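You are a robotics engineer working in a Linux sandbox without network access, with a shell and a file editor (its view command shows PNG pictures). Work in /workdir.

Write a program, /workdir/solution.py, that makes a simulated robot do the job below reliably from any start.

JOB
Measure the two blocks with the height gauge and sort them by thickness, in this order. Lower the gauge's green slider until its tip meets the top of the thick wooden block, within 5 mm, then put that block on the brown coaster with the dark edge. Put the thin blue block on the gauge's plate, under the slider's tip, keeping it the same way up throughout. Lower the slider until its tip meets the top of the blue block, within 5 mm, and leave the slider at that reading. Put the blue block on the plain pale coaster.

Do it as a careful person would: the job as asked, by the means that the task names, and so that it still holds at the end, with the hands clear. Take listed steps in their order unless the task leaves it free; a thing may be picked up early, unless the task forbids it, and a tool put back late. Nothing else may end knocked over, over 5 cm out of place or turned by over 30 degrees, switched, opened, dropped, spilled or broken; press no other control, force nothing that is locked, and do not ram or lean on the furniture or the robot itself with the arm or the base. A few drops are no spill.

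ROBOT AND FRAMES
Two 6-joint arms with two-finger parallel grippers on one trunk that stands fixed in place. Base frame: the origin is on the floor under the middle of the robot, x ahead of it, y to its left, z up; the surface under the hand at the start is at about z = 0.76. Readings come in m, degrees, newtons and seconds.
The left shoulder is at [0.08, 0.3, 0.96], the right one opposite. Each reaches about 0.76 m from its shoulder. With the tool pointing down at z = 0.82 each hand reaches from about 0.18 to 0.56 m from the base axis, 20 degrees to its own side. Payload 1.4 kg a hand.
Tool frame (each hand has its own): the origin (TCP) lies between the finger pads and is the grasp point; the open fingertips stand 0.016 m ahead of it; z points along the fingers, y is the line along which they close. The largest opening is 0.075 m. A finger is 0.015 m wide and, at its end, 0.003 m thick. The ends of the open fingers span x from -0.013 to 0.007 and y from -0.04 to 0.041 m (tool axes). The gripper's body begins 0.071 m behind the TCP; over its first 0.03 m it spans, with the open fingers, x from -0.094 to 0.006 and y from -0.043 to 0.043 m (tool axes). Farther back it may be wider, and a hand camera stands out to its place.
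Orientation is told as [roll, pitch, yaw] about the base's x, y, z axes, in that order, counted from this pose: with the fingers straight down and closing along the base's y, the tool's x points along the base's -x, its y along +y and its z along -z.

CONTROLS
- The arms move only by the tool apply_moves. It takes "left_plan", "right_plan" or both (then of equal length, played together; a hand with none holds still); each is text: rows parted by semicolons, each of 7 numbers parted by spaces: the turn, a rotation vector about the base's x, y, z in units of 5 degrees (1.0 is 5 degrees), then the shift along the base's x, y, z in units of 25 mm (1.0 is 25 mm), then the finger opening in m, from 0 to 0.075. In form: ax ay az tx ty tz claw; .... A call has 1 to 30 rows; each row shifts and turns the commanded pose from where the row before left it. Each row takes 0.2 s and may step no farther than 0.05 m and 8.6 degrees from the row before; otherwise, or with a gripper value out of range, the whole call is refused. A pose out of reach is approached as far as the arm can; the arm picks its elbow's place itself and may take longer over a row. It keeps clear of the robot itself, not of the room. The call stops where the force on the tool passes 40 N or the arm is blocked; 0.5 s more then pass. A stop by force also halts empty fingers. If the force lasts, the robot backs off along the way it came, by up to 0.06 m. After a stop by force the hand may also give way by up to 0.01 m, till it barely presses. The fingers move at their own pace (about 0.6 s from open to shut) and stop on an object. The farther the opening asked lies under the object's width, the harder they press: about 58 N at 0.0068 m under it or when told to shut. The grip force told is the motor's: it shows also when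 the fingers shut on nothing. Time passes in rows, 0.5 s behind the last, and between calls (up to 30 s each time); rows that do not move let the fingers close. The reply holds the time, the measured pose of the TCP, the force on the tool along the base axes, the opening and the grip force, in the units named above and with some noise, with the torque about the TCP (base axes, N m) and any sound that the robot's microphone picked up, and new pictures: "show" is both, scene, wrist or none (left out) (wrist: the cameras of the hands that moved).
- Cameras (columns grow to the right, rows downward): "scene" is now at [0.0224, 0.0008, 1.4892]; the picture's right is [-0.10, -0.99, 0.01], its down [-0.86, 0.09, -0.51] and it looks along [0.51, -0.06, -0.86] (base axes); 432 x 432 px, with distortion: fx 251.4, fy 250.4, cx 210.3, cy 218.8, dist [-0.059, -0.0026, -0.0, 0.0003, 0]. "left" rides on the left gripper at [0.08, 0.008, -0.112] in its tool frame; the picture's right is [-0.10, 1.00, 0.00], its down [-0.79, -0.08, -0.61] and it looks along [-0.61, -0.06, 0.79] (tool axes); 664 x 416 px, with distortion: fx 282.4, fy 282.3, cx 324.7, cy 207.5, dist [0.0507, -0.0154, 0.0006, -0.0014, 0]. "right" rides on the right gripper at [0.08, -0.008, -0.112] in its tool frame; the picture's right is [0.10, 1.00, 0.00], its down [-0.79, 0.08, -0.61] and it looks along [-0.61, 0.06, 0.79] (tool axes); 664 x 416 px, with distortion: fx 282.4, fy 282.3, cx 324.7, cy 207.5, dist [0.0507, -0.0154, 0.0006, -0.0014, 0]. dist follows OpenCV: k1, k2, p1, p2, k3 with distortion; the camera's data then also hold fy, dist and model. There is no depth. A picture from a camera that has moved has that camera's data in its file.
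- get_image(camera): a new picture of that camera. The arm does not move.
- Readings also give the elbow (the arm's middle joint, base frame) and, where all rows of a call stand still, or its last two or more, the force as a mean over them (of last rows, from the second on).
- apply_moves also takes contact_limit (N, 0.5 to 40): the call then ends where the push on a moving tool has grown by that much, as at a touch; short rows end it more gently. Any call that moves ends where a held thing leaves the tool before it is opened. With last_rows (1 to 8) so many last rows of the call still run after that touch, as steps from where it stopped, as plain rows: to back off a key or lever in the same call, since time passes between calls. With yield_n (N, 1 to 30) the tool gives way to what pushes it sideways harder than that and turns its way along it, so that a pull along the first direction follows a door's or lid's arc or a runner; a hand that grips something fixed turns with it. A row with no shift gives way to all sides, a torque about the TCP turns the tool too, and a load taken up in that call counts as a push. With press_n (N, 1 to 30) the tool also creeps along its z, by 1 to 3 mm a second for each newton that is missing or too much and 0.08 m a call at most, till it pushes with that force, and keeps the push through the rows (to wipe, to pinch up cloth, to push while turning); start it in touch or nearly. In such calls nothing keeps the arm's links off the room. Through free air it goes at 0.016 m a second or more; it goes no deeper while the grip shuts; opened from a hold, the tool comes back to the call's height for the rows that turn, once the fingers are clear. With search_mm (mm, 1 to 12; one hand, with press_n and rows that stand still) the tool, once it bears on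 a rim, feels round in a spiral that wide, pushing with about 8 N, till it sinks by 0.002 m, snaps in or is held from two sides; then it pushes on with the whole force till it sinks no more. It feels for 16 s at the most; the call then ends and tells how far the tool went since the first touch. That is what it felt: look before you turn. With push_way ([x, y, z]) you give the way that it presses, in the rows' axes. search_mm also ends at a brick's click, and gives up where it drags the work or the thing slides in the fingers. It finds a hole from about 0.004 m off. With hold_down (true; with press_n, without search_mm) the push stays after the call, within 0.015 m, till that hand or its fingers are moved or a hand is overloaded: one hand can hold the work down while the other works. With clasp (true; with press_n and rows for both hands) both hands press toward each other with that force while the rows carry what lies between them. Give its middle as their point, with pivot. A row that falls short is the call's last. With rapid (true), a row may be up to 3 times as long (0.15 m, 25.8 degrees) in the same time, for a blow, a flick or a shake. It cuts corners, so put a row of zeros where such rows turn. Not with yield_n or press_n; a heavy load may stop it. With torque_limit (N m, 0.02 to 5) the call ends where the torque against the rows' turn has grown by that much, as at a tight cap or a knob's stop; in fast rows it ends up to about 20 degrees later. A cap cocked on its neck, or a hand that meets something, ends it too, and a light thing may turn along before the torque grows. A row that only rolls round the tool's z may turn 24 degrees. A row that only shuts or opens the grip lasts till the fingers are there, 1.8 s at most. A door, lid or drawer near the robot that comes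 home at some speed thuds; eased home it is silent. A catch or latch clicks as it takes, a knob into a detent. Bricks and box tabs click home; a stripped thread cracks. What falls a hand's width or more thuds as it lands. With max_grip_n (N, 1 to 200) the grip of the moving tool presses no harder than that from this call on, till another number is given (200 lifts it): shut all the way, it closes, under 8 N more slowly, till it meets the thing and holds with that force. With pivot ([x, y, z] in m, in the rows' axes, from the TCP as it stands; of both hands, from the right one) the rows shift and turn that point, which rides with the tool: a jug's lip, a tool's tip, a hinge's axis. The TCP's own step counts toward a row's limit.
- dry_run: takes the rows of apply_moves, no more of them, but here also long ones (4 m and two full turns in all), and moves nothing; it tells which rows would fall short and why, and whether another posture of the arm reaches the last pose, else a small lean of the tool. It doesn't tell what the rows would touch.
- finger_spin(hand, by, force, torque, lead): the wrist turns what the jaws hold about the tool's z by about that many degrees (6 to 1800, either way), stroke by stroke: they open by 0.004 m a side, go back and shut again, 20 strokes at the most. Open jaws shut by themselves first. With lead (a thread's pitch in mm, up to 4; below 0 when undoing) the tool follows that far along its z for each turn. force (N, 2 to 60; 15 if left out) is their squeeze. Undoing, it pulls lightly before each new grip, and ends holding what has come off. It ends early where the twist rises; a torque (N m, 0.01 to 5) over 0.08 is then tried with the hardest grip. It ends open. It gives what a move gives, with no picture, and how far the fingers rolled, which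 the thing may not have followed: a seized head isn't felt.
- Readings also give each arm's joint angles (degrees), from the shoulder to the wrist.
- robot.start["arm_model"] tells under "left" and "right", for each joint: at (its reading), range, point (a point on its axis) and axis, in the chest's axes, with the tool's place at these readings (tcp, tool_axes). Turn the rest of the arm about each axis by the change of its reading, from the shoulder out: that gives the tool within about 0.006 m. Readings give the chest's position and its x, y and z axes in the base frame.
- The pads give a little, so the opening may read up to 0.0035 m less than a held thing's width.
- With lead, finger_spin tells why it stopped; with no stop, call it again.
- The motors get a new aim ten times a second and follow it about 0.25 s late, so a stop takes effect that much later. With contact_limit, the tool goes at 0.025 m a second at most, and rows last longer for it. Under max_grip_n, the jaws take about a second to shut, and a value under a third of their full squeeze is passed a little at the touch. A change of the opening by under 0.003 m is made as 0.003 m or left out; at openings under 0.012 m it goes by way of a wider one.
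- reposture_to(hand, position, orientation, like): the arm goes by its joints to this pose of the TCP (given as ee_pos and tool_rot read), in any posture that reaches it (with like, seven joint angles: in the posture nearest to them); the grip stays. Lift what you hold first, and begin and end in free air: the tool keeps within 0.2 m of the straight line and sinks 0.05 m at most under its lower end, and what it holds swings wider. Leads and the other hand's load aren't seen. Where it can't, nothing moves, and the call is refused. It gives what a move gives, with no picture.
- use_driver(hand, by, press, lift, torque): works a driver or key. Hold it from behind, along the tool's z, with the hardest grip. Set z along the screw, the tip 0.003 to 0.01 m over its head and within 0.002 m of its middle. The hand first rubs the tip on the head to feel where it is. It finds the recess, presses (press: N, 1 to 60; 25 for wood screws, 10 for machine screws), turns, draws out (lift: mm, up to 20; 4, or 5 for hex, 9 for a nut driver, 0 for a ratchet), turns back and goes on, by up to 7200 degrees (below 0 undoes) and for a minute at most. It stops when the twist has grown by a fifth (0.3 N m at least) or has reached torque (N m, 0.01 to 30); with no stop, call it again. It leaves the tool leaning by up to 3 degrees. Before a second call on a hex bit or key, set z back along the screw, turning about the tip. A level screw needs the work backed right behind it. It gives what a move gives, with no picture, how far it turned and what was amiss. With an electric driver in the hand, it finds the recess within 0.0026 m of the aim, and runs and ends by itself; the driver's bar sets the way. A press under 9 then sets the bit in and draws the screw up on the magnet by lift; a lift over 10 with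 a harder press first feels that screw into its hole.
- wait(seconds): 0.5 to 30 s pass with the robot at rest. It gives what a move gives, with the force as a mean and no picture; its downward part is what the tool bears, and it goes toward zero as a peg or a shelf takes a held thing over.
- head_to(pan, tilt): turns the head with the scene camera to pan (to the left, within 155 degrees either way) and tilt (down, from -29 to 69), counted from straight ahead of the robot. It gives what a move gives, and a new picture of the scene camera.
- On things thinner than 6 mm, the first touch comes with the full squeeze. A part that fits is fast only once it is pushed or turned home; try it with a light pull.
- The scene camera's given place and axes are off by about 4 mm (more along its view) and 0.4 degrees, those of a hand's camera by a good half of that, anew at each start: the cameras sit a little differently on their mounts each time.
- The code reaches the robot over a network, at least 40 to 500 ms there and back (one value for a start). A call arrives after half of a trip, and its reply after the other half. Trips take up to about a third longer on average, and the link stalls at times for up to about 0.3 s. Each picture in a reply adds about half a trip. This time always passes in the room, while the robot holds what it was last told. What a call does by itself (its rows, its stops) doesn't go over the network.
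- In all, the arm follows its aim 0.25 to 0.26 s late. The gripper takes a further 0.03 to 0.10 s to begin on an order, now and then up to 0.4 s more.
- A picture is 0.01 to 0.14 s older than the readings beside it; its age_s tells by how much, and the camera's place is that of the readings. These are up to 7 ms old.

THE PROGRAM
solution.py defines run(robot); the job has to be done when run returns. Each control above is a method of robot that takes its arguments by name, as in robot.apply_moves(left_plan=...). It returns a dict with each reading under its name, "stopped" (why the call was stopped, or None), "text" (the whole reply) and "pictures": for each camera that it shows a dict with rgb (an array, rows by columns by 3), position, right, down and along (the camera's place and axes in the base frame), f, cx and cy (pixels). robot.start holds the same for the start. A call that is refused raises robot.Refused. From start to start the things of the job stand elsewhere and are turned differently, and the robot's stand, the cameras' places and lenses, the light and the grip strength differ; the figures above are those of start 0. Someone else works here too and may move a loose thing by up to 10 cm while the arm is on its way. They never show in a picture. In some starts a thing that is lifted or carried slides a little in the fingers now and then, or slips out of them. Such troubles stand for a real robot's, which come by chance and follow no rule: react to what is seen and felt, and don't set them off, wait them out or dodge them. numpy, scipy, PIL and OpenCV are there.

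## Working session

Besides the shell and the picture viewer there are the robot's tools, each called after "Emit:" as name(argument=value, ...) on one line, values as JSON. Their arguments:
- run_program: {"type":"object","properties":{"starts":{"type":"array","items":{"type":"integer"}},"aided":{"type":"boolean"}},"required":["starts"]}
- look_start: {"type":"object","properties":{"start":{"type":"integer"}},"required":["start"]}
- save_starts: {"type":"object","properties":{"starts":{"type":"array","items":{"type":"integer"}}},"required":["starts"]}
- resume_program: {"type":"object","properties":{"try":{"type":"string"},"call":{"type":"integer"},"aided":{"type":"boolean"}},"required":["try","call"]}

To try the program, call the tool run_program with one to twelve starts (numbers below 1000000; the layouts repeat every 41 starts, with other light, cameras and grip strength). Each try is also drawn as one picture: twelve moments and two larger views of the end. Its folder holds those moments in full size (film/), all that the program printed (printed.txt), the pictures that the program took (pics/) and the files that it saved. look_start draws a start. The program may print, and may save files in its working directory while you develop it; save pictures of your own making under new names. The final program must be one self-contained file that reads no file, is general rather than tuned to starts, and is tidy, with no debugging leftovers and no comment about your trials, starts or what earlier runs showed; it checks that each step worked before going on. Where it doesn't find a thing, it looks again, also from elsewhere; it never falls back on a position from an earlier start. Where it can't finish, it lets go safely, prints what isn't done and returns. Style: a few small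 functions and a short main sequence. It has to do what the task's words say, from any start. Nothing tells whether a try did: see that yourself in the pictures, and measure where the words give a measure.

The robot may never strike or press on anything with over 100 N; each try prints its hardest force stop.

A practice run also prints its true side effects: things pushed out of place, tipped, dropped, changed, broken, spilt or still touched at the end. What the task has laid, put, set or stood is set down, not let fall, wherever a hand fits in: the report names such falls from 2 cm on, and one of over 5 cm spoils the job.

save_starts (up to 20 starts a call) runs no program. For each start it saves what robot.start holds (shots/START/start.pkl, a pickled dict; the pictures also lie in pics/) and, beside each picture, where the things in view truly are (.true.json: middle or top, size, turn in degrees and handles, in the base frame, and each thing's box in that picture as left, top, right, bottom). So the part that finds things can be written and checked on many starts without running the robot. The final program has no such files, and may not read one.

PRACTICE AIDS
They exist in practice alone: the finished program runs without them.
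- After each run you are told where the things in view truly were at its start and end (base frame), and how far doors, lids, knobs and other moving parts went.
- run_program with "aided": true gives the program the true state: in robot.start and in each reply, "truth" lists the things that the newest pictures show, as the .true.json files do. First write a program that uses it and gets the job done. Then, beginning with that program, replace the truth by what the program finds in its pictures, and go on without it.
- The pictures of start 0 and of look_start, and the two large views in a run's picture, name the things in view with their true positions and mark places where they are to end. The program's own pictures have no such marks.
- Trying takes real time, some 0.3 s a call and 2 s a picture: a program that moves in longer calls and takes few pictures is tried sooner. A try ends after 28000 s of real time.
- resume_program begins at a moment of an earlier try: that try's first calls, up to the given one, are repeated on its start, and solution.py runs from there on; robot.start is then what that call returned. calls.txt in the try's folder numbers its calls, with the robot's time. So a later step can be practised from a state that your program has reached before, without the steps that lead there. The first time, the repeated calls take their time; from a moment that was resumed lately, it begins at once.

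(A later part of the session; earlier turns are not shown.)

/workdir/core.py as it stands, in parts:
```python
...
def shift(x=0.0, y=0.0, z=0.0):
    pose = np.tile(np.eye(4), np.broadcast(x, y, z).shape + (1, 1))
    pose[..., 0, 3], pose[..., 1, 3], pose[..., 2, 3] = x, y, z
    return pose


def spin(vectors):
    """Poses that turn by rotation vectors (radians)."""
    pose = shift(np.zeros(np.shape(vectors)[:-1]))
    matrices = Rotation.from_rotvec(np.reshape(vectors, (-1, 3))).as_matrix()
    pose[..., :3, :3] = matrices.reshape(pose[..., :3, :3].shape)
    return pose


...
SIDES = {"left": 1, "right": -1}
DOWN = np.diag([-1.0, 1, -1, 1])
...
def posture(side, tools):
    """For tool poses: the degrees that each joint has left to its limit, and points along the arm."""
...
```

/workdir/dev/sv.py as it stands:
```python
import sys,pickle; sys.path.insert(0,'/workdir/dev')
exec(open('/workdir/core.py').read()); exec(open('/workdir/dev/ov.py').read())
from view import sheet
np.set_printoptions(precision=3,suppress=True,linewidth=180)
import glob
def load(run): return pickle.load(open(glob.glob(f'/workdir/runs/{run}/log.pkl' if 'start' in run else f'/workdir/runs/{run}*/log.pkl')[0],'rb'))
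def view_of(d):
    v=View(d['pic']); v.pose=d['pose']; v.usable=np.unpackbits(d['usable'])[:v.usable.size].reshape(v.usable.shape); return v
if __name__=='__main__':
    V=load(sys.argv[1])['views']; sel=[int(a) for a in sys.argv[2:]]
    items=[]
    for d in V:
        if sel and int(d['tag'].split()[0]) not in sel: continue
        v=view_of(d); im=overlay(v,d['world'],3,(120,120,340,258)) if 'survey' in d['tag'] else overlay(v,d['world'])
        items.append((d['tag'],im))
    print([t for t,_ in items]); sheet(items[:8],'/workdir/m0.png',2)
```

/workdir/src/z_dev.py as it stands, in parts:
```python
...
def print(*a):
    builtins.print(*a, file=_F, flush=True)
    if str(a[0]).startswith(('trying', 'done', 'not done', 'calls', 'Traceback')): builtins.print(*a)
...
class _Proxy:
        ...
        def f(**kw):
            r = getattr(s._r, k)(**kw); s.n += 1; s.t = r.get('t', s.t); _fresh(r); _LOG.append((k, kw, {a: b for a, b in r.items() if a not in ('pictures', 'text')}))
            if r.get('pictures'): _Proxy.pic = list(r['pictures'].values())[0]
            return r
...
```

```bash
cd /workdir && cat runs/009_start5/detail.txt | cut -c1-220 | grep -v 'go off' | sed -n 60,170p
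```

```text
      TRUTH blue (0.403, -0.087, 0.76, 72.0, 0) -> (0.401, -0.084, 0.763, 72.0, 1)
      TRUTH blue (0.401, -0.084, 0.763, 72.0, 1) -> (0.402, -0.086, 0.771, 72.0, 1)
  [81] lifted width 41.3 lead [ 2.4 -3.7 10.3] [-1.2 -0.7 -0.1]
      TRUTH blue (0.402, -0.086, 0.771, 72.0, 1) -> (0.519, -0.049, 0.82, 46.0, 3)
    [82] travel left to [496.  -19.5 828.9] off [ 1.2 -4.9 12.6] [-1.5 -0.2  0.3]
      TRUTH blue (0.519, -0.049, 0.82, 46.0, 3) -> (0.519, -0.044, 0.807, 45.0, 2)
  [84] look left ('gauge',) -> True E [14.4 -8.8 -5.4] [-0.5  2.3 -1. ] | ga 0.55/0.44 sl 0.24/0.13 wo 0.77/0.76 bl 0.65/0.56 br 0.50/0.38 pa 0.35/0.27
        ga(510 -33 760 -45) wo(465 -228 770 -150) bl(501 -43 808 -45) br(460 -222 760 -44) pa(324 -363 760 -43) rd 98.2 grip change [-0.3 -0.9  0.5] [-0.9  1.  -0.1]
      TRUTH blue (0.519, -0.044, 0.807, 45.0, 2) -> (0.525, -0.032, 0.804, 45.0, 1)
      TRUTH blue (0.525, -0.032, 0.804, 45.0, 1) -> (0.524, -0.03, 0.808, 45.0, 1)
      TRUTH blue (0.524, -0.03, 0.808, 45.0, 1) -> (0.527, -0.031, 0.811, 45.0, 2)
      TRUTH blue (0.527, -0.031, 0.811, 45.0, 2) -> (0.527, -0.032, 0.807, 45.0, 2)
      TRUTH blue (0.527, -0.032, 0.807, 45.0, 2) -> (0.527, -0.031, 0.801, 45.0, 1)
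      TRUTH blue (0.527, -0.031, 0.801, 45.0, 1) -> (0.526, -0.03, 0.797, 45.0, 1)
      TRUTH blue (0.526, -0.03, 0.797, 45.0, 1) -> (0.529, -0.033, 0.795, 45.0, 2)
    [98] pressed True at [499.  -19.4 813.9]
  [100] delivered ga(510 -33 760 -45) wo(465 -228 770 -150) bl(509 -31 795 -45) br(460 -222 760 -44) pa(324 -363 760 -43) rd 98.2
    [101] travel left to [ 200.  500. 1020.] off [ 0.9 -1.2 -1.5] [-0.2  0.1 -0.6]
[102] t=193 survey ga(509 -34 760 -44) wo(463 -225 770 -149) bl(512 -36 795 -52) br(461 -222 760 -44) pa(326 -363 760 -43) rd 98.2 | ga 0.69/0.84 sl 0.72/0.92 wo 0.62/1.00 bl 0.67/1.00 br 0.66/0.46 pa 0.83/1.00
  plan slide left [ 0.9  0.  -0.5] [ 95.  -45.   25.5] 0.5141569269121966
    [103] travel left to [430.2  44.9 981.4] off [-6.5  6.1  5.1] [-0.3  0.1  1.2]
  [104] look left ('gauge', 'slider', 'blue') -> True E [ 14.9 -11.8  -7.3] [-1.7  2.3 -1.7] | ga 0.70/0.65 sl 0.77/0.93 wo 0.68/1.00 bl 0.66/1.00 br 0.71/0.49 pa 0.94/0.85
        ga(509 -34 760 -44) wo(465 -226 770 -150) bl(510 -34 795 -44) br(461 -222 760 -44) pa(325 -364 760 -43) rd 97.4 
    [106] travel left to [505.  -93.5 950.4] off [ 0.4 -3.2 -0.2] [ 0.6  0.2 -0.5]
  [107] look left ('slider',) -> False E [ -9.  -15.6 -13.6] [ 0.3  1.4 -1.9] | ga 0.36/0.32 sl 0.40/0.66 wo 0.51/0.60 bl 0.24/0.43 br 0.66/0.38 pa 0.00/0.00
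        ga(509 -34 760 -44) wo(464 -227 770 -150) bl(510 -34 795 -44) br(460 -223 760 -44) pa(325 -364 760 -43) rd 96.4 
   [107] take TROUBLE slider is no longer where it was
   [107] move_slider TROUBLE slider is no longer where it was
trying again: slider is no longer where it was
    [109] travel left to [ 200.  500. 1020.] off [ 7.1  1.3 -0.2] [ 0.6  0.2 -0.3]
[110] t=223 survey ga(509 -34 760 -44) wo(464 -225 770 -149) bl(513 -35 795 -46) br(461 -222 760 -44) pa(326 -364 760 -43) rd 96.4 | ga 0.70/0.84 sl 0.73/0.92 wo 0.62/1.00 bl 0.70/1.00 br 0.66/0.46 pa 0.83/1.00
  plan slide left [ 0.9  0.  -0.5] [ 95.  -45.   25.5] 0.5030523508295849
    [111] travel left to [430.5  45.2 981.4] off [-2.8 -0.3 -2.3] [0.1 0.7 0.8]
  [112] look left ('gauge', 'slider', 'blue') -> True E [ 14.6 -11.   -7.6] [-1.7  2.5 -1.8] | ga 0.71/0.71 sl 0.70/0.79 wo 0.68/1.00 bl 0.67/1.00 br 0.71/0.49 pa 0.96/0.92
        ga(509 -34 760 -44) wo(465 -226 770 -150) bl(511 -34 795 -44) br(461 -222 760 -44) pa(325 -363 760 -43) rd 96.7 
    [114] travel left to [505.2 -93.  949.7] off [-2.   1.2  4. ] [ 0.3  0.4 -0.1]
  [115] look left ('slider',) -> True E [-10.6 -13.4  -8.5] [ 1.5  1.4 -0.9] | ga 0.44/0.31 sl 0.59/0.67 wo 0.55/0.60 bl 0.33/0.47 br 0.66/0.37 pa 0.00/0.00
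        ga(509 -34 760 -44) wo(465 -226 770 -150) bl(510 -34 795 -44) br(460 -223 760 -44) pa(325 -363 760 -43) rd 99.0 
    [116] travel left to [505.2 -93.  952. ] off [ 1.5 -2.5  0.3] [ 0.1 -0.3 -0.3]
  [117] look left ('slider',) -> True E [-10.7 -12.9  -7.4] [ 2.1  1.4 -1. ] | ga 0.54/0.46 sl 0.59/0.86 wo 0.48/0.41 bl 0.44/0.63 br 0.58/0.32 pa 0.00/0.00
        ga(509 -34 760 -44) wo(465 -227 770 -151) bl(510 -34 795 -44) br(460 -223 760 -44) pa(325 -363 760 -43) rd 97.9 
      TRUTH reading 95.8
  [124] took slider left width 18.5 off [ 0.9 -1.5  1.1] [-0.1 -0.2 -0.1]
      TRUTH reading 20.6
      TRUTH reading 15.9
    [129] pressed True at [ 547.7 -133.9  839.2]
  [131] slid ga(509 -34 760 -44) wo(465 -227 770 -151) bl(510 -34 795 -44) br(460 -223 760 -44) pa(325 -363 760 -43) rd 17.6
    [132] travel left to [430.5  45.2 981.4] off [ 3.2 -2.4  6.3] [ 0.4 -1.   0.5]
  [133] look left ('gauge', 'slider', 'blue') -> True E [ 12.7 -12.6  -7.1] [-1.4  2.6 -1.3] | ga 0.72/0.67 sl 0.78/0.93 wo 0.69/1.00 bl 0.55/0.93 br 0.71/0.48 pa 0.89/0.69
        ga(509 -34 760 -44) wo(466 -227 770 -151) bl(512 -35 795 -44) br(461 -223 760 -44) pa(325 -364 760 -43) rd 16.7 
    [134] travel left to [ 200.  500. 1020.] off [-1.3  3.5  2.4] [ 0.4 -0.4 -0.2]
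[135] t=280 survey ga(509 -34 760 -44) wo(463 -225 770 -150) bl(512 -35 795 -37) br(461 -222 760 -45) pa(326 -363 760 -43) rd 16.7 | ga 0.68/0.82 sl 0.74/0.92 wo 0.61/1.00 bl 0.56/0.93 br 0.65/0.46 pa 0.83/1.00
  plan carry blue right tilt 40 [-8.4 -0.  21.4] None 4.352214987580817
    [137] travel right to [472.   -5.6 866.2] off [ 1.2 -0.8  3.2] [ 0.7  0.3 -0.3]
  [138] look right ('blue',) -> True E [ 10.8 -10.7 -13.6] [-0.4 -2.5  0.7] | ga 0.55/0.52 sl 0.62/0.80 wo 0.67/0.87 bl 0.51/1.00 br 0.58/0.48 pa 0.00/0.00
        ga(509 -34 760 -44) wo(464 -226 770 -149) bl(510 -33 795 -46) br(461 -222 760 -45) pa(326 -363 760 -43) rd 15.4 
   [138] take TROUBLE no room to grip blue
trying again: no room to grip blue
    [139] travel right to [ 200. -500. 1020.] off [ 1.7 -2.3 -4.6] [-1.  -0.3 -0.3]
[140] t=302 survey ga(510 -33 760 -45) wo(464 -225 770 -149) bl(510 -36 795 -51) br(461 -222 760 -44) pa(326 -364 760 -43) rd 15.4 | ga 0.69/0.82 sl 0.72/0.92 wo 0.62/1.00 bl 0.53/0.93 br 0.66/0.46 pa 0.83/1.00
  plan carry blue left tilt 48 [-10.2  -0.   20.7] [ 305.1 -180.9  760. ] 4.523144895395864
    [142] travel left to [473.5   9.3 859.1] off [-2.4  1.3  3.6] [0.2 0.3 0.5]
  [143] look left ('blue',) -> True E [14.8 -8.6 -5.2] [-0.9  2.3 -1.6] | ga 0.66/0.57 sl 0.73/0.84 wo 0.70/0.60 bl 0.57/1.00 br 0.66/0.49 pa 0.85/0.75
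        ga(510 -33 760 -45) wo(465 -226 770 -149) bl(512 -33 795 -45) br(461 -222 760 -44) pa(325 -363 760 -43) rd 15.9 
  [149] took blue left width 41.3 off [ 2.3 -1.   1.1] [ 0.1 -0.4  0.3]
      TRUTH reading 16.7
      TRUTH blue (0.529, -0.033, 0.795, 45.0, 2) -> (0.492, 0.0, 0.795, 45.0, 1)
      TRUTH blue (0.492, 0.0, 0.795, 45.0, 1) -> (0.489, 0.006, 0.795, 45.0, 0)
      TRUTH blue (0.489, 0.006, 0.795, 45.0, 0) -> (0.485, 0.009, 0.796, 45.0, 1)
      TRUTH blue (0.485, 0.009, 0.796, 45.0, 1) -> (0.49, 0.006, 0.811, 45.0, 0)
  [157] lifted width 41.3 lead [-0.   0.5  4.7] [-0.2 -0.7  0.2]
      TRUTH blue (0.49, 0.006, 0.811, 45.0, 0) -> (0.326, -0.178, 0.778, 30.0, 1)
    [158] travel left to [ 302.  -173.5  795.8] off [0.9 2.  7. ] [-0.7 -0.7 -0.1]
      TRUTH blue (0.326, -0.178, 0.778, 30.0, 1) -> (0.326, -0.179, 0.77, 30.0, 1)
  [160] look left () -> True E [15.4 -8.1 -1.6] [-1.8  2.8 -1. ] | ga 0.24/0.16 sl 0.36/0.10 wo 0.75/0.44 bl 0.64/0.43 br 0.71/0.52 pa 0.51/0.44
        ga(510 -33 760 -45) wo(464 -228 770 -150) bl(308 -183 772 -61) br(461 -223 760 -44) pa(324 -364 760 -43) rd 15.8 grip change [-1.3 -0.6 -0.2] [ 1.  -1.1  0.2]
      TRUTH blue (0.326, -0.179, 0.77, 30.0, 1) -> (0.324, -0.176, 0.768, 30.0, 1)
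      TRUTH blue (0.324, -0.176, 0.768, 30.0, 1) -> (0.325, -0.178, 0.772, 31.0, 0)
      TRUTH blue (0.325, -0.178, 0.772, 31.0, 0) -> (0.323, -0.175, 0.763, 31.0, 1)
      TRUTH blue (0.323, -0.175, 0.763, 31.0, 1) -> (0.326, -0.181, 0.76, 31.0, 0)
    [171] pressed True at [ 304.8 -176.1  782.5]
  [173] delivered ga(510 -33 760 -45) wo(464 -228 770 -150) bl(305 -181 760 -60) br(461 -223 760 -44) pa(324 -364 760 -43) rd 15.8
    [175] travel left to [ 200.  500. 1020.] off [-1.8 -2.5  2. ] [-0.5  0.4  0. ]
[176] t=366 survey ga(509 -34 760 -44) wo(464 -225 770 -149) bl(311 -182 760 -60) br(461 -222 760 -44) pa(326 -363 760 -44) rd 15.8 | ga 0.68/0.82 sl 0.69/0.92 wo 0.61/1.00 bl 0.76/1.00 br 0.66/0.46 pa 0.83/1.00
  plan carry blue right tilt 0 [ 0.   2.5 20. ] None 3.2075243643675755
    [178] travel right to [ 313.6 -181.2  845. ] off [-3.3  0.2  3.2] [ 0.2  0.2 -0.1]
  [179] look right ('blue',) -> True E [ 9.9  4.7 -0.6] [2.1 1.3 0.9] | ga 0.05/0.01 sl 0.00/0.00 wo 0.48/0.36 bl 0.71/1.00 br 0.28/0.08 pa 0.55/0.23
        ga(509 -34 760 -44) wo(464 -225 770 -149) bl(310 -182 760 -60) br(462 -221 760 -45) pa(325 -364 760 -44) rd 15.8 
  [188] took blue right width 41.3 off [-0.5 -0.5 -0.4] [0.  0.1 0.1]
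      TRUTH blue (0.326, -0.181, 0.76, 31.0, 0) -> (0.322, -0.182, 0.768, 31.0, 1)
      TRUTH blue (0.322, -0.182, 0.768, 31.0, 1) -> (0.325, -0.18, 0.773, 31.0, 0)
  [191] lifted width 41.3 lead [3.1 1.8 5.6] [ 0.3 -0.7 -0. ]
      TRUTH blue (0.325, -0.18, 0.773, 31.0, 0) -> (0.34, -0.37, 0.786, -13.0, 1)
    [192] travel right to [ 326.7 -365.   801.6] off [3.7 1.5 5. ] [-0.6 -0.8  0.1]
  [194] look right ('pale',) -> True E [18.9 -5.9 -4.4] [ 2.7 -0.4  0.6] | ga 0.21/0.08 sl 0.10/0.05 wo 0.53/0.44 bl 0.64/0.53 br 0.46/0.47 pa 0.73/0.58
        ga(509 -34 760 -44) wo(464 -226 770 -148) bl(319 -376 786 -106) br(462 -221 760 -45) pa(322 -365 760 -44) rd 15.8 grip change [-2.1 -1.5  1.7] [2.  0.2 2.1]
      TRUTH blue (0.34, -0.37, 0.786, -13.0, 1) -> (0.339, -0.364, 0.776, -12.0, 3)
      TRUTH blue (0.339, -0.364, 0.776, -12.0, 3) -> (0.342, -0.363, 0.773, -11.0, 3)
      TRUTH blue (0.342, -0.363, 0.773, -11.0, 3) -> (0.342, -0.363, 0.769, -11.0, 3)
    [201] pressed True at [ 322.1 -365.   793.9]
      TRUTH blue (0.342, -0.363, 0.769, -11.0, 3) -> (0.341, -0.364, 0.768, -12.0, 0)
  [203] delivered ga(509 -34 760 -44) wo(464 -226 770 -148) bl(322 -365 768 -104) br(462 -221 760 -45) pa(322 -365 760 -44) rd 15.8
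    [204] travel right to [ 200. -500. 1020.] off [ 4.1 -1.  -1.2] [-0.2 -0.4  0.7]
[205] t=419 survey ga(511 -33 760 -45) wo(464 -225 770 -149) bl(327 -366 768 -105) br(461 -222 760 -44) pa(326 -363 760 -44) rd 15.8 | ga 0.68/0.82 sl 0.68/0.92 wo 0.62/1.00 bl 0.62/1.00 br 0.66/0.46 pa 0.67/1.00
[206] t=423 survey ga(510 -33 760 -45) wo(463 -225 770 -150) bl(327 -366 768 -102) br(461 -222 760 -44) pa(326 -363 760 -44) rd 15.8 | ga 0.68/0.82 sl 0.68/0.92 wo 0.62/1.00 bl 0.62/1.00 br 0.65/0.46 pa 0.68/1.00
done
calls 206 sim time 423.4 cpu 69
```

```bash
cd /workdir && cat runs/009_start5/detail.txt | cut -c1-220 | grep -v 'go off' | sed -n 1,58p; ls runs/009_start5; grep -c . runs/009_start5/detail.txt; grep -n 'took slider' runs/009_start*/detail.txt | cut -c1-150
```

```text
      TRUTH reading 108.5
    [2] travel left to [ 200.  500. 1020.] off [1.3 2.  2.1] [ 0.4 -0.2 -0.8]
    [4] travel right to [ 200. -500. 1020.] off [ 4.6 -2.8 -0.1] [-0.2  0.1  0.1]
[5] t=12 survey ga(512 -32 760 -44) wo(504 -32 795 -134) bl(388 -85 760 -18) br(460 -221 760 -44) pa(326 -364 760 -44) rd 105.0 | ga 0.66/0.75 sl 0.72/0.92 wo 0.72/0.98 bl 0.79/1.00 br 0.65/1.00 pa 0.83/1.00
  plan slide right [ 0.5  0.7 -0.5] [ 95.  -45.   25.5] 0.32752384601857426
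    [6] travel right to [ 433.2 -153.2  981.4] off [-8.5 -1.  -1.4] [ 0.1  0.8 -1. ]
  [7] look right ('gauge', 'slider', 'wood') -> True E [ 11.7   5.7 -11.6] [1.1 0.4 0.2] | ga 0.61/0.54 sl 0.51/0.50 wo 0.57/1.00 bl 0.00/0.00 br 0.00/0.00 pa 0.00/0.00
        ga(512 -32 760 -44) wo(506 -30 795 -133) bl(388 -85 760 -18) br(460 -221 760 -44) pa(326 -364 760 -44) rd 109.2 
    [9] travel right to [ 492.8 -141.   962.2] off [5.3 1.3 5.7] [ 0.5 -0.3  0.5]
  [10] look right ('slider',) -> True E [  4.6   7.2 -16.5] [1.3 0.2 0.5] | ga 0.51/0.49 sl 0.58/0.64 wo 0.69/0.95 bl 0.00/0.00 br 0.00/0.00 pa 0.00/0.00
        ga(512 -32 760 -44) wo(507 -30 795 -134) bl(388 -85 760 -18) br(460 -221 760 -44) pa(326 -364 760 -44) rd 108.7 
      TRUTH reading 108.0
  [15] took slider right width 19.1 off [1.8 0.3 1.3] [ 0.1 -0.6 -0.2]
      TRUTH reading 100.5
      TRUTH reading 96.0
      TRUTH reading 95.0
    [21] pressed True at [ 550.3 -130.4  916.9]
  [23] slid ga(512 -32 760 -44) wo(507 -30 795 -134) bl(388 -85 760 -18) br(460 -221 760 -44) pa(326 -364 760 -44) rd 95.2
    [24] travel right to [ 433.2 -153.2  981.4] off [-3.6 -2.6 -4.7] [-0.7  0.7  0.1]
  [25] look right ('gauge', 'slider', 'wood') -> True E [11.5 10.4 -6.1] [1.4 0.3 0. ] | ga 0.58/0.52 sl 0.64/0.77 wo 0.58/0.88 bl 0.00/0.00 br 0.00/0.00 pa 0.00/0.00
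        ga(512 -32 760 -44) wo(508 -30 795 -135) bl(388 -85 760 -18) br(460 -221 760 -44) pa(326 -364 760 -44) rd 94.4 
    [26] travel right to [ 200. -500. 1020.] off [1.1 2.5 2.9] [-0.1 -0.3  0.1]
[27] t=60 survey ga(511 -32 760 -45) wo(504 -32 795 -134) bl(388 -85 760 -18) br(461 -221 760 -44) pa(326 -364 760 -44) rd 94.4 | ga 0.68/0.79 sl 0.68/0.92 wo 0.72/0.98 bl 0.78/1.00 br 0.66/1.00 pa 0.82/1.00
  plan carry wood right tilt 45 [32. -0. 73.] None 0.693582174209195
    [29] travel right to [449.5 -87.5 914. ] off [-6.1 -1.9 -0.2] [ 0.1  0.1 -1. ]
  [30] look right ('wood',) -> True E [ 11.2  11.8 -10.7] [1.8 0.3 0.6] | ga 0.55/0.45 sl 0.54/0.57 wo 0.65/1.00 bl 0.00/0.00 br 0.00/0.00 pa 0.00/0.00
        ga(511 -32 760 -45) wo(505 -29 795 -134) bl(388 -85 760 -18) br(461 -221 760 -44) pa(326 -364 760 -44) rd 95.8 
  [39] took wood right width 44.6 off [1.9 0.5 1. ] [ 0.1 -0.4 -0. ]
      TRUTH reading 96.9
      TRUTH wood (0.523, -0.028, 0.795, -135.0, 0) -> (0.501, 0.0, 0.795, -136.0, 2)
      TRUTH wood (0.501, 0.0, 0.795, -136.0, 2) -> (0.494, 0.006, 0.795, -136.0, 1)
      TRUTH wood (0.494, 0.006, 0.795, -136.0, 1) -> (0.481, 0.002, 0.795, -135.0, 2)
      TRUTH wood (0.481, 0.002, 0.795, -135.0, 2) -> (0.482, 0.002, 0.802, -135.0, 3)
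      TRUTH wood (0.482, 0.002, 0.802, -135.0, 3) -> (0.489, 0.007, 0.814, -135.0, 0)
  [47] lifted width 44.6 lead [10.4  8.7 29.4] [ 2.8 -4.1  0.6]
      TRUTH wood (0.489, 0.007, 0.814, -135.0, 0) -> (0.473, -0.219, 0.805, -150.0, 1)
    [48] travel right to [ 435.1 -237.1  866. ] off [-4.7  5.5 13.6] [ 1.2 -0.9  0.5]
      TRUTH wood (0.473, -0.219, 0.805, -150.0, 1) -> (0.477, -0.222, 0.791, -150.0, 1)
  [50] look right ('brown',) -> True E [12.5  7.9 -8.9] [1.5 0.8 1. ] | ga 0.43/0.29 sl 0.37/0.20 wo 0.35/0.71 bl 0.66/1.00 br 0.36/0.49 pa 0.00/0.00
        ga(511 -32 760 -45) wo(460 -221 791 -150) bl(387 -85 760 -18) br(459 -224 760 -44) pa(326 -364 760 -44) rd 96.0 grip change [ 0.7  2.3 -1.5] [ 2.8  0.1 -1.2]
      TRUTH wood (0.477, -0.222, 0.791, -150.0, 1) -> (0.48, -0.228, 0.793, -149.0, 2)
      TRUTH wood (0.48, -0.228, 0.793, -149.0, 2) -> (0.479, -0.227, 0.786, -148.0, 2)
      TRUTH wood (0.479, -0.227, 0.786, -148.0, 2) -> (0.478, -0.228, 0.78, -149.0, 3)
      TRUTH wood (0.478, -0.228, 0.78, -149.0, 3) -> (0.479, -0.228, 0.775, -149.0, 3)
      TRUTH wood (0.479, -0.228, 0.775, -149.0, 3) -> (0.482, -0.229, 0.77, -149.0, 2)
    [62] pressed True at [ 444.5 -246.   842.3]
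  [64] delivered ga(511 -32 760 -45) wo(459 -224 770 -149) bl(387 -85 760 -18) br(459 -224 760 -44) pa(326 -364 760 -44) rd 96.0
    [65] travel right to [ 200. -500. 1020.] off [-2.8 -0.3 -3.1] [ 0.6 -0.1  0.8]
[66] t=127 survey ga(510 -33 760 -45) wo(464 -226 770 -149) bl(388 -85 760 -16) br(461 -222 760 -44) pa(326 -363 760 -44) rd 96.0 | ga 0.70/0.84 sl 0.73/0.92 wo 0.61/1.00 bl 0.79/1.00 br 0.66/0.46 pa 0.83/1.00
[67] t=131 survey ga(510 -33 760 -45) wo(463 -225 770 -149) bl(388 -85 760 -18) br(461 -222 760 -44) pa(326 -364 760 -43) rd 96.0 | ga 0.69/0.84 sl 0.73/0.92 wo 0.62/1.00 bl 0.79/1.00 br 0.66/0.46 pa 0.83/1.00
  plan carry blue left tilt 56 [-18.9  -0.   19.6] None 2.5732577414460773
    [68] travel left to [431.2  46.  981.4] off [-3.1 -0.8 -1.6] [0.4 0.7 1.3]
  [69] look left ('gauge',) -> True E [14.4 -7.5 -4.9] [-1.3  2.2 -1.2] | ga 0.72/0.69 sl 0.80/0.93 wo 0.65/0.92 bl 0.48/0.33 br 0.71/0.49 pa 0.97/1.00
        ga(510 -33 760 -45) wo(465 -226 770 -150) bl(387 -85 760 -18) br(461 -222 760 -44) pa(324 -363 760 -43) rd 97.6 
    [71] travel left to [317.6 -61.7 815.9] off [ 0.3 -1.9  4.2] [-0.4 -0.1 -0.5]
  [72] look left ('blue',) -> True E [14.2  3.8 -8.6] [-1.7  0.5  0.4] | ga 0.56/0.73 sl 0.59/0.52 wo 0.80/0.69 bl 0.74/1.00 br 0.72/0.56 pa 0.59/0.44
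        ga(510 -33 760 -45) wo(464 -228 770 -150) bl(384 -85 760 -18) br(461 -222 760 -44) pa(324 -363 760 -43) rd 97.2 
      TRUTH blue (0.402, -0.083, 0.76, 75.0, 0) -> (0.403, -0.087, 0.76, 72.0, 0)
calls.txt
detail.txt
film
film.png
log.pkl
pics
printed.txt
solution.py
198
runs/009_start0/detail.txt:16:  [15] took slider right width 19.2 off [ 0.  -0.   0.1] [ 0.1  0.1 -0.4]
runs/009_start0/detail.txt:35:  [54] took slider right width 19.2 off [ 0.8 -1.5  0.6] [-0.  -0.1 -0.5]
runs/009_start1/detail.txt:15:  [17] took slider right width 19.3 off [ 0.3 -0.5 -1.6] [-0.   0.3  0.1]
runs/009_start2/detail.txt:16:  [17] took slider right width 19.4 off [ 1.  -1.1  0.5] [-0.2 -0.  -0.3]
runs/009_start3/detail.txt:15:  [17] took slider right width 19.2 off [ 0.1  0.1 -1.8] [-0.1  0.2  0.1]
runs/009_start4/detail.txt:16:  [16] took slider right width 19.4 off [ 0.7 -0.3 -0.6] [-0.   0.2 -0.1]
runs/009_start4/detail.txt:105:  [111] took slider left width 18.3 off [-0.9  0.4 -0.2] [ 0.2  0.1 -0.1]
runs/009_start4/detail.txt:126:  [134] took slider left width 18.0 off [-0.8  0.7 -2. ] [ 0.5  0.6 -0. ]
runs/009_start4/detail.txt:152:  [159] took slider left width 18.0 off [-0.8  1.3 -1.6] [ 0.2  0.7 -0.2]
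runs/009_start4/detail.txt:171:  [181] took slider left width 18.3 off [-1.2  1.  -1.5] [ 0.6  0.5 -0.3]
runs/009_start4/detail.txt:190:  [203] took slider left width 18.0 off [-2.5  2.3 -3. ] [0.7 0.9 0. ]
runs/009_start4/detail.txt:209:  [224] took slider left width 18.0 off [-1.9  1.7 -3.9] [ 0.7  0.8 -0.1]
runs/009_start5/detail.txt:16:  [15] took slider right width 19.1 off [1.8 0.3 1.3] [ 0.1 -0.6 -0.2]
runs/009_start5/detail.txt:121:  [124] took slider left width 18.5 off [ 0.9 -1.5  1.1] [-0.1 -0.2 -0.1]
runs/009_start7/detail.txt:16:  [16] took slider right width 19.2 off [ 2.4 -0.4  2. ] [ 0.5 -0.6 -0.3]
runs/009_start7/detail.txt:103:  [108] took slider left width 18.6 off [ 1.1 -0.1  0.8] [-0.1  0.1  0.2]
runs/009_start9/detail.txt:19:  [17] took slider right width 19.0 off [-1.3  0.1 -7.1] [ 0.2  1.4 -0.4]
runs/009_start9/detail.txt:40:  [41] took slider right width 19.0 off [1.5 0.7 0. ] [ 0.8  0.4 -0.3]
```

```bash
cd /workdir && cat runs/009_start9/detail.txt | cut -c1-200 | sed -n 1,48p; python dev/lead.py 009_start9 9 24
```

```text
      TRUTH reading 108.5
    [2] travel left to [ 200.  500. 1020.] off [4.9 1.2 3.7] [ 0.5 -0.3 -0.6]
    [4] travel right to [ 200. -500. 1020.] off [1.7 1.  3.4] [0.2 0.1 0.7]
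[5] t=11 survey ga(673 48 760 -45) wo(665 49 795 46) bl(474 -140 760 -58) br(593 -98 760 -44) pa(343 -216 760 -45) rd 106.0 | ga 0.72/0.80 sl 0.72/0.90 wo 0.72/0.98 bl 0.69/1.00 br 0.61/1.00 pa 0.85/1
  plan slide right [ 0.2  1.  -0.2] [ 95.  -45.   25.5] 0.44768483324506453
    [6] travel right to [571.4 -43.8 981.4] off [-1.5 -2.9  2.7] [ 0.5 -0.5 -0.8]
  [7] look right ('gauge', 'slider', 'wood') -> True E [-1.8  4.3  2.9] [ 0.1 -0.4  0.8] | ga 0.60/0.45 sl 0.63/0.71 wo 0.56/0.87 bl 0.00/0.00 br 0.00/0.00 pa 0.00/0.00
        ga(673 48 760 -45) wo(664 48 795 45) bl(474 -140 760 -58) br(593 -98 760 -44) pa(343 -216 760 -45) rd 108.3 
    [9] travel right to [656.1 -87.1 940.7] off [-0.4  1.6  4.6] [ 0.1 -0.3 -0.5]
  [10] look right ('slider',) -> True E [-3.2  4.4 -0.3] [0.1 0.4 1.5] | ga 0.34/0.37 sl 0.60/0.66 wo 0.84/1.00 bl 0.00/0.00 br 0.00/0.00 pa 0.00/0.00
        ga(673 48 760 -45) wo(665 48 795 45) bl(474 -140 760 -58) br(593 -98 760 -44) pa(343 -216 760 -45) rd 108.3 
    [12] go off [ 0.4  0.1 -0.1] [-0.1 -0.1  0. ]
    [13] go off [ 0.6 -0.3  0.5] [-0.2 -0.2  0.3]
      TRUTH reading 106.5
      TRUTH reading 102.2
      TRUTH reading 99.2
    [16] go off [-1.7 -0.7 -7.2] [-0.3  1.4 -0.3]
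      TRUTH reading 100.4
  [17] took slider right width 19.0 off [-1.3  0.1 -7.1] [ 0.2  1.4 -0.4]
      TRUTH reading 95.0
    [23] pressed True at [708.8 -51.2 916.1]
  [25] slid ga(673 48 760 -45) wo(665 48 795 45) bl(474 -140 760 -58) br(593 -98 760 -44) pa(343 -216 760 -45) rd 102.7
    [26] travel right to [571.4 -43.8 981.4] off [ 0.5 -3.9 12.8] [-0.5 -1.8  0.1]
  [27] look right ('gauge', 'slider', 'wood') -> False E [-0.5  5.8  1.3] [ 0.7 -0.4  1.2] | ga 0.58/0.44 sl 0.39/0.84 wo 0.57/0.85 bl 0.00/0.00 br 0.00/0.00 pa 0.00/0.00
        ga(673 48 760 -45) wo(664 48 795 46) bl(474 -140 760 -58) br(593 -98 760 -44) pa(343 -216 760 -45) rd 102.9 
trying again: the gauge does not look as expected
    [28] travel right to [ 200. -500. 1020.] off [ 2.2  1.  -1.3] [ 0.3  0.  -0.2]
[29] t=62 survey ga(674 48 760 -44) wo(666 49 795 46) bl(474 -140 760 -58) br(593 -98 760 -44) pa(343 -216 760 -45) rd 92.0 | ga 0.71/0.80 sl 0.72/0.81 wo 0.72/0.97 bl 0.69/1.00 br 0.61/1.00 pa 0.86/1
  plan slide right [ 0.2  1.  -0.2] [ 95.  -45.   25.5] 0.45372383436787195
    [30] travel right to [573.  -43.3 981.4] off [-1.  -0.3  2.5] [ 0.3  0.  -0.2]
  [31] look right ('gauge', 'slider', 'wood') -> True E [-2.1  5.6  3. ] [ 0.5 -0.4  1. ] | ga 0.60/0.45 sl 0.62/0.81 wo 0.59/0.84 bl 0.00/0.00 br 0.00/0.00 pa 0.00/0.00
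        ga(674 48 760 -44) wo(666 49 795 46) bl(474 -140 760 -58) br(593 -98 760 -44) pa(343 -216 760 -45) rd 94.5 
    [33] travel right to [658.8 -87.1 926.9] off [0.1 1.7 4. ] [-0.  -0.  -0.7]
  [34] look right ('slider',) -> True E [-2.5  4.3 -1.4] [ 0.6 -0.1  1.6] | ga 0.40/0.37 sl 0.62/0.66 wo 0.85/1.00 bl 0.00/0.00 br 0.00/0.00 pa 0.00/0.00
        ga(674 48 760 -44) wo(666 49 795 45) bl(474 -140 760 -58) br(593 -98 760 -44) pa(343 -216 760 -45) rd 95.9 
    [36] go off [-0.3 -0.6  0.2] [ 0. -0. -0.]
    [37] go off [0.1 1.4 1.4] [-0.  -0.1  0.5]
    [40] go off [1.4 0.4 1.4] [ 0.3 -0.3 -0.1]
      TRUTH wood (0.665, 0.042, 0.795, -135.0, 0) -> (0.669, 0.042, 0.795, -133.0, 0)
  [41] took slider right width 19.0 off [1.5 0.7 0. ] [ 0.8  0.4 -0.3]
    [45] pressed True at [712.9 -49.6 917.4]
  [47] slid ga(674 48 760 -44) wo(666 49 795 45) bl(474 -140 760 -58) br(593 -98 760 -44) pa(343 -216 760 -45) rd 96.9
    [48] travel right to [573.  -43.3 981.4] off [-0.1 -3.4 13. ] [-0.3 -1.9  0.3]
  [49] look right ('gauge', 'slider', 'wood') -> True E [-0.7 10.7 -0.8] [ 1.6 -0.1  2. ] | ga 0.58/0.44 sl 0.63/0.86 wo 0.56/0.79 bl 0.00/0.00 br 0.00/0.00 pa 0.00/0.00
        ga(674 48 760 -44) wo(667 50 795 46) bl(474 -140 760 -58) br(593 -98 760 -44) pa(343 -216 760 -45) rd 95.3 
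    [50] travel right to [ 200. -500. 1020.] off [ 2.6 -1.6 -2.3] [ 0.1 -0.1 -0.1]
[51] t=111 survey ga(677 47 760 -42) wo(669 49 795 48) bl(474 -140 760 -58) br(594 -98 760 -43) pa(343 -216 760 -46) rd 95.3 | ga 0.70/0.80 sl 0.68/0.90 wo 0.72/0.98 bl 0.69/1.00 br 0.61/1.00 pa 0.86/
  plan carry wood right tilt 70 [-23.   0.  73.] None 0.6643171555322585
9 r 13 cmd [ 85.3 -46.7 -41.9] moved [ 84.9 -45.1 -37.3] lead [-0.6 -1.3 -8.7] [-0.3  0.5  0.2] F [3.  1.2 0.8] w 45.0 
10 r 1 cmd [0. 0. 0.] moved [ 0.  -0.1 -0.4] lead [-0.6 -1.2 -8.3] [-0.3  0.4  0.2] F [0.2 0.2 1.6] w 45.0 
11 r 5 cmd [ 23.7  13.3 -10.1] moved [ 21.3  10.8 -11.3] lead [ 1.9  1.4 -7.2] [-0.2  0.5  0.3] F [-5.9 -0.9  0.6] w 45.0 
12 r 1 cmd [2.4 2.5 1.2] moved [2.8 2.6 1.1] lead [ 1.5  1.3 -7.1] [-0.1  0.6  0.2] F [-3.9 -0.6  1.5] w 45.0 
13 r 5 cmd [25.5 17.8 -5.8] moved [26.1 17.6 -5.3] lead [ 0.9  1.5 -7.6] [ 0.   0.8 -0.1] F [-6.7 -2.5  0.9] w 45.0 
14 r 2 cmd [ 5.9  4.7 -2. ] moved [ 4.1  4.3 -3.3] lead [ 2.6  1.9 -6.2] [ 0.1  0.2 -0.4] F [-15.2  -6.2   3.2] w 45.0 
15 r 1 cmd [1.8 0.4 1.3] moved [ 0.   0.  -3.7] lead [ 4.4  2.3 -1.2] [ 0.6 -1.  -0.2] F [-13.6  -6.5   1.5] w 44.7 
16 r 1 cmd [1.8 0.4 5. ] moved [ 0.1 -0.3 -2.2] lead [6.1 3.1 6. ] [ 1.  -2.4  0.1] F [-15.1  -5.9  -0.1] w 44.7 
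17 r 1 cmd [0. 0. 0.] moved [0.3 0.8 0. ] lead [5.8 2.3 6. ] [ 0.4 -2.4  0.2] F [-15.2  -4.9   1.9] w 19.0 
18 r 3 cmd [  0.    0.  -13.4] moved [ 0.2 -0.3 -5.9] lead [ 5.6  2.6 -1.4] [ 0.4 -2.6  0.3] F [-12.1  -5.1   4.4] w 19.0 
19 r 2 cmd [ 0.  0. -5.] moved [ 0.2 -0.2 -0.5] lead [ 5.4  2.8 -5.9] [ 0.3 -2.5  0.3] F [-15.3  -6.1   6.2] w 19.0 
20 r 2 cmd [-0.2  0.2 -5. ] moved [ 0.8  0.9 -0.4] lead [  4.4   2.1 -10.5] [ 0.1 -2.   0.1] F [-18.6  -6.9   8.2] w 19.0 
21 r 2 cmd [-1.  -0.7 -5. ] moved [ 0.1  0.1 -0.2] lead [  3.3   1.3 -15.3] [-0.2 -1.3 -0. ] F [-16.6  -7.    7.2] w 19.0 
22 r 2 cmd [-1.1 -0.8 -5. ] moved [ 0.1 -0.3 -0.1] lead [  2.1   0.8 -20.2] [-0.6 -0.5 -0.1] F [-15.9  -6.7   7.8] w 19.0 
23 r 3 cmd [-2.1 -0.8 20.2] moved [ 0.1 -0.8  1.5] lead [-0.1  0.7 -1.5] [-0.   0.  -0.1] F [-7.1 -2.2  0.9] w 19.0 
24 r 1 cmd [0. 0. 0.] moved [-2.   0.9 -4.3] lead [ 1.9 -0.2  2.8] [ 0.1 -1.  -0.4] F [-1.2 -0.6  0.8] w 45.0 
```

```bash
cd /workdir && cat > /tmp/sp.py <<'E'
import pickle,glob,json
exec(open('/workdir/core.py').read())
np.set_printoptions(precision=0,suppress=True,linewidth=180)
for s in range(41):
    try: d=pickle.load(open(f'/workdir/shots/{s}/start.pkl','rb'))
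    except Exception as e: print(s,'none'); continue
    o=''
    for side in SIDES:
        R=shift(*d[side+'_ee_pos'])@spin(Rotation.from_euler('xyz',d[side+'_tool_rot'],degrees=True).as_rotvec())@DOWN
        sl=posture(side,R[None])[0][:,0]
        o+=' %s %s slack %.0f(%d)'%(R[:3,3]*1000,np.array(d[side+'_tool_rot']),sl.min(),sl.argmin())
    if s<14 or 'slack -' in o: print(s,o)
E
python /tmp/sp.py; cat dev/tp.py
```

```text
0  [239. 313. 870.] [ 13. -37. -20.] slack 7(3) [ 242. -312.  873.] [-13. -37.  20.] slack 8(3)
1  [394. 303. 889.] [1. 1. 0.] slack 24(4) [ 396. -300.  884.] [1. 0. 0.] slack 25(4)
2  [398. 301. 885.] [-0. -0.  0.] slack 25(4) [ 397. -300.  885.] [-0. -0.  0.] slack 25(4)
3  [396. 302. 889.] [0. 0. 0.] slack 24(4) [ 398. -300.  887.] [-0.  0.  1.] slack 25(4)
4  [396. 300. 887.] [ 0.  0. -0.] slack 25(4) [ 397. -303.  883.] [-0. -0.  0.] slack 26(4)
5  [398. 302. 885.] [ 0. -0.  0.] slack 25(4) [ 397. -300.  884.] [-0.  0.  0.] slack 25(4)
6  [396. 303. 890.] [ 0.  0. -0.] slack 24(4) [ 398. -300.  884.] [-0. -0.  0.] slack 25(4)
7  [398. 302. 885.] [ 0. -0. -0.] slack 25(4) [ 397. -300.  885.] [-0. -0.  0.] slack 25(4)
8  [189. 624. 886.] [ 0. -0.  0.] slack 27(4) [ 398. -301.  884.] [ 0. -0.  0.] slack 25(4)
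9  [398. 301. 886.] [-0. -0.  0.] slack 25(4) [ 398. -300.  885.] [ 0. -0.  0.] slack 25(4)
10  [395. 300. 890.] [ 0.  0. -0.] slack 24(4) [ 398. -303.  885.] [-0. -0.  0.] slack 25(4)
11  [397. 297. 885.] [-0. -0. -1.] slack 25(4) [ 394. -301.  884.] [0. 1. 0.] slack 25(4)
12  [399. 300. 886.] [ 0. -0. -0.] slack 25(4) [ 397. -300.  885.] [-0.  0.  1.] slack 25(4)
13  [397. 300. 886.] [-0. -0.  0.] slack 25(4) [ 399. -301.  885.] [ 0. -1.  0.] slack 26(4)
40 none
import sys,time,pickle; sys.path.insert(0,'/workdir/dev')
from tv import *
exec(open('/workdir/src/c_plan.py').read())
def desc(W,tool):
    l=inv(W['gauge'])@tool; z=l[:3,2]; return 'tilt%3.0f az%4.0f'%(np.degrees(np.arccos(-z[2])),np.degrees(np.arctan2(-l[0,1],l[1,1])))
def put(W,name,goal):
    out=''
    for k in range(3):
        side,grip,stop,c=plan_carry(W,name,goal)
        poses=turned(goal) if stop is None else stop[None]
        sw=swing(side,(W[name]@grip@turn('z',180))[None]*0+W[name]@turn('z',np.degrees(np.arctan2(-grip[0,1],grip[1,1]))),poses)[0]
        g0=turn('z',-np.degrees(np.arctan2(-grip[0,1],grip[1,1])))@grip
        cc=handling(side,W,name,poses,g0[None])[:,0]+(sw/150)**2+BLOCKED*(sw>135); end=poses[cc.argmin()]
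        l=(inv(W['gauge'])@end)[:2,3]
        out+=' %s %s>%4.0f o%3.0f c%.1f%s'%(side[0],desc(W,W[name]@grip),heading(inv(W['gauge'])@end),g0[0,3]*1000,c,'' if stop is None else ' via(%.2f %.2f)'%tuple(l))
        if ROUTES:
            o=without(W,name); a=way_out(W,name,W[name])[-1]@W[name]@grip; b=way_out(W,name,end)[-1]@end@g0
            plan_route(side,parking(side),W[name]@grip@shift(z=-STAND_OFF),OPENING[name],W)
            p=plan_route(side,a,b,WIDTH[name],o,transform(inv(g0),block_points(name)))
            out+=' rise%2.0f'%((p[:,2,3].max()-max(a[2,3],b[2,3]))*1000)
        W[name]=end
        if ROUTES: plan_route(side,end@g0@shift(z=-STAND_OFF),parking(side),OPENING[name],W)
        if stop is None: return out
    return out+' LOOP'
def slide(W,name):
    tr=W[name][2,3]+HEIGHT[name]-W['slider'][2,3]; side,g,c=plan_slide(W,tr)
    if ROUTES: plan_route(side,parking(side),W['slider']@g@shift(z=-STAND_OFF),.045,W)
    W['slider']=shift(z=tr)@W['slider']
    if ROUTES: plan_route(side,W['slider']@g@shift(z=-STAND_OFF),parking(side),.045,W)
    return ' %s z%s c%.1f'%(side[0],g[:3,2].round(1),c)
ROUTES='r' in sys.argv
if __name__=='__main__':
  for s in [int(a) for a in sys.argv[1:] if a.isdigit()]:
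    W=true_world(s); t=time.time(); o='%2d'%s
    if 'm' in sys.argv:
        r2=np.random.default_rng(s+int(time.time()))
        while True:
            n=r2.choice(['wood','blue','brown','pale']); d=r2.normal(size=2); d*=r2.uniform(.03,.1)/norm(d); p=resting(without(W,n),n,*(W[n][:2,3]+d),heading(W[n])+r2.uniform(-30,30)); l=(inv(W['gauge'])@p)[:3,3]
            r={'wood':.056,'blue':.03,'brown':.05,'pale':.045}
            if l[0]<-.11+r[n]*.5 or l[0]>.18-r[n]: continue
            if any(apart(p,W[k])<r[k]+r[n] for k in r if k!=n): continue
            dp=SHAPES['gauge'][0].distance(l*[1,1,0]+[0,0,.017]); dp=max(abs(l[0]-.035)-.11,abs(l[1])-.08)
            if (dp>-.02 or l[0]>.04) if n=='wood' else dp<r[n]: continue
            W[n]=p; o+=' moved %s to %.3f %.3f'%(n,*l[:2]); break
    try:
        if apart(W['wood'],W['gauge'])>.015: o+=' |back'+put(W,'wood',W['gauge']@shift(-.002,0,PLATE))
        o+=slide(W,'wood'); o+=' |W'+put(W,'wood',W['brown']@shift(z=.01)@turn('z',heading(W['gauge']))); o+=' |B'+put(W,'blue',W['gauge']@shift(-.002,0,PLATE)); o+=' |'+slide(W,'blue'); o+=' |P'+put(W,'blue',W['pale']@shift(z=.008)@turn('z',heading(W['gauge'])))
    except Trouble as e: o+=' TROUBLE '+str(e)
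    print(o,'%.0fs'%(time.time()-t),flush=True)
```

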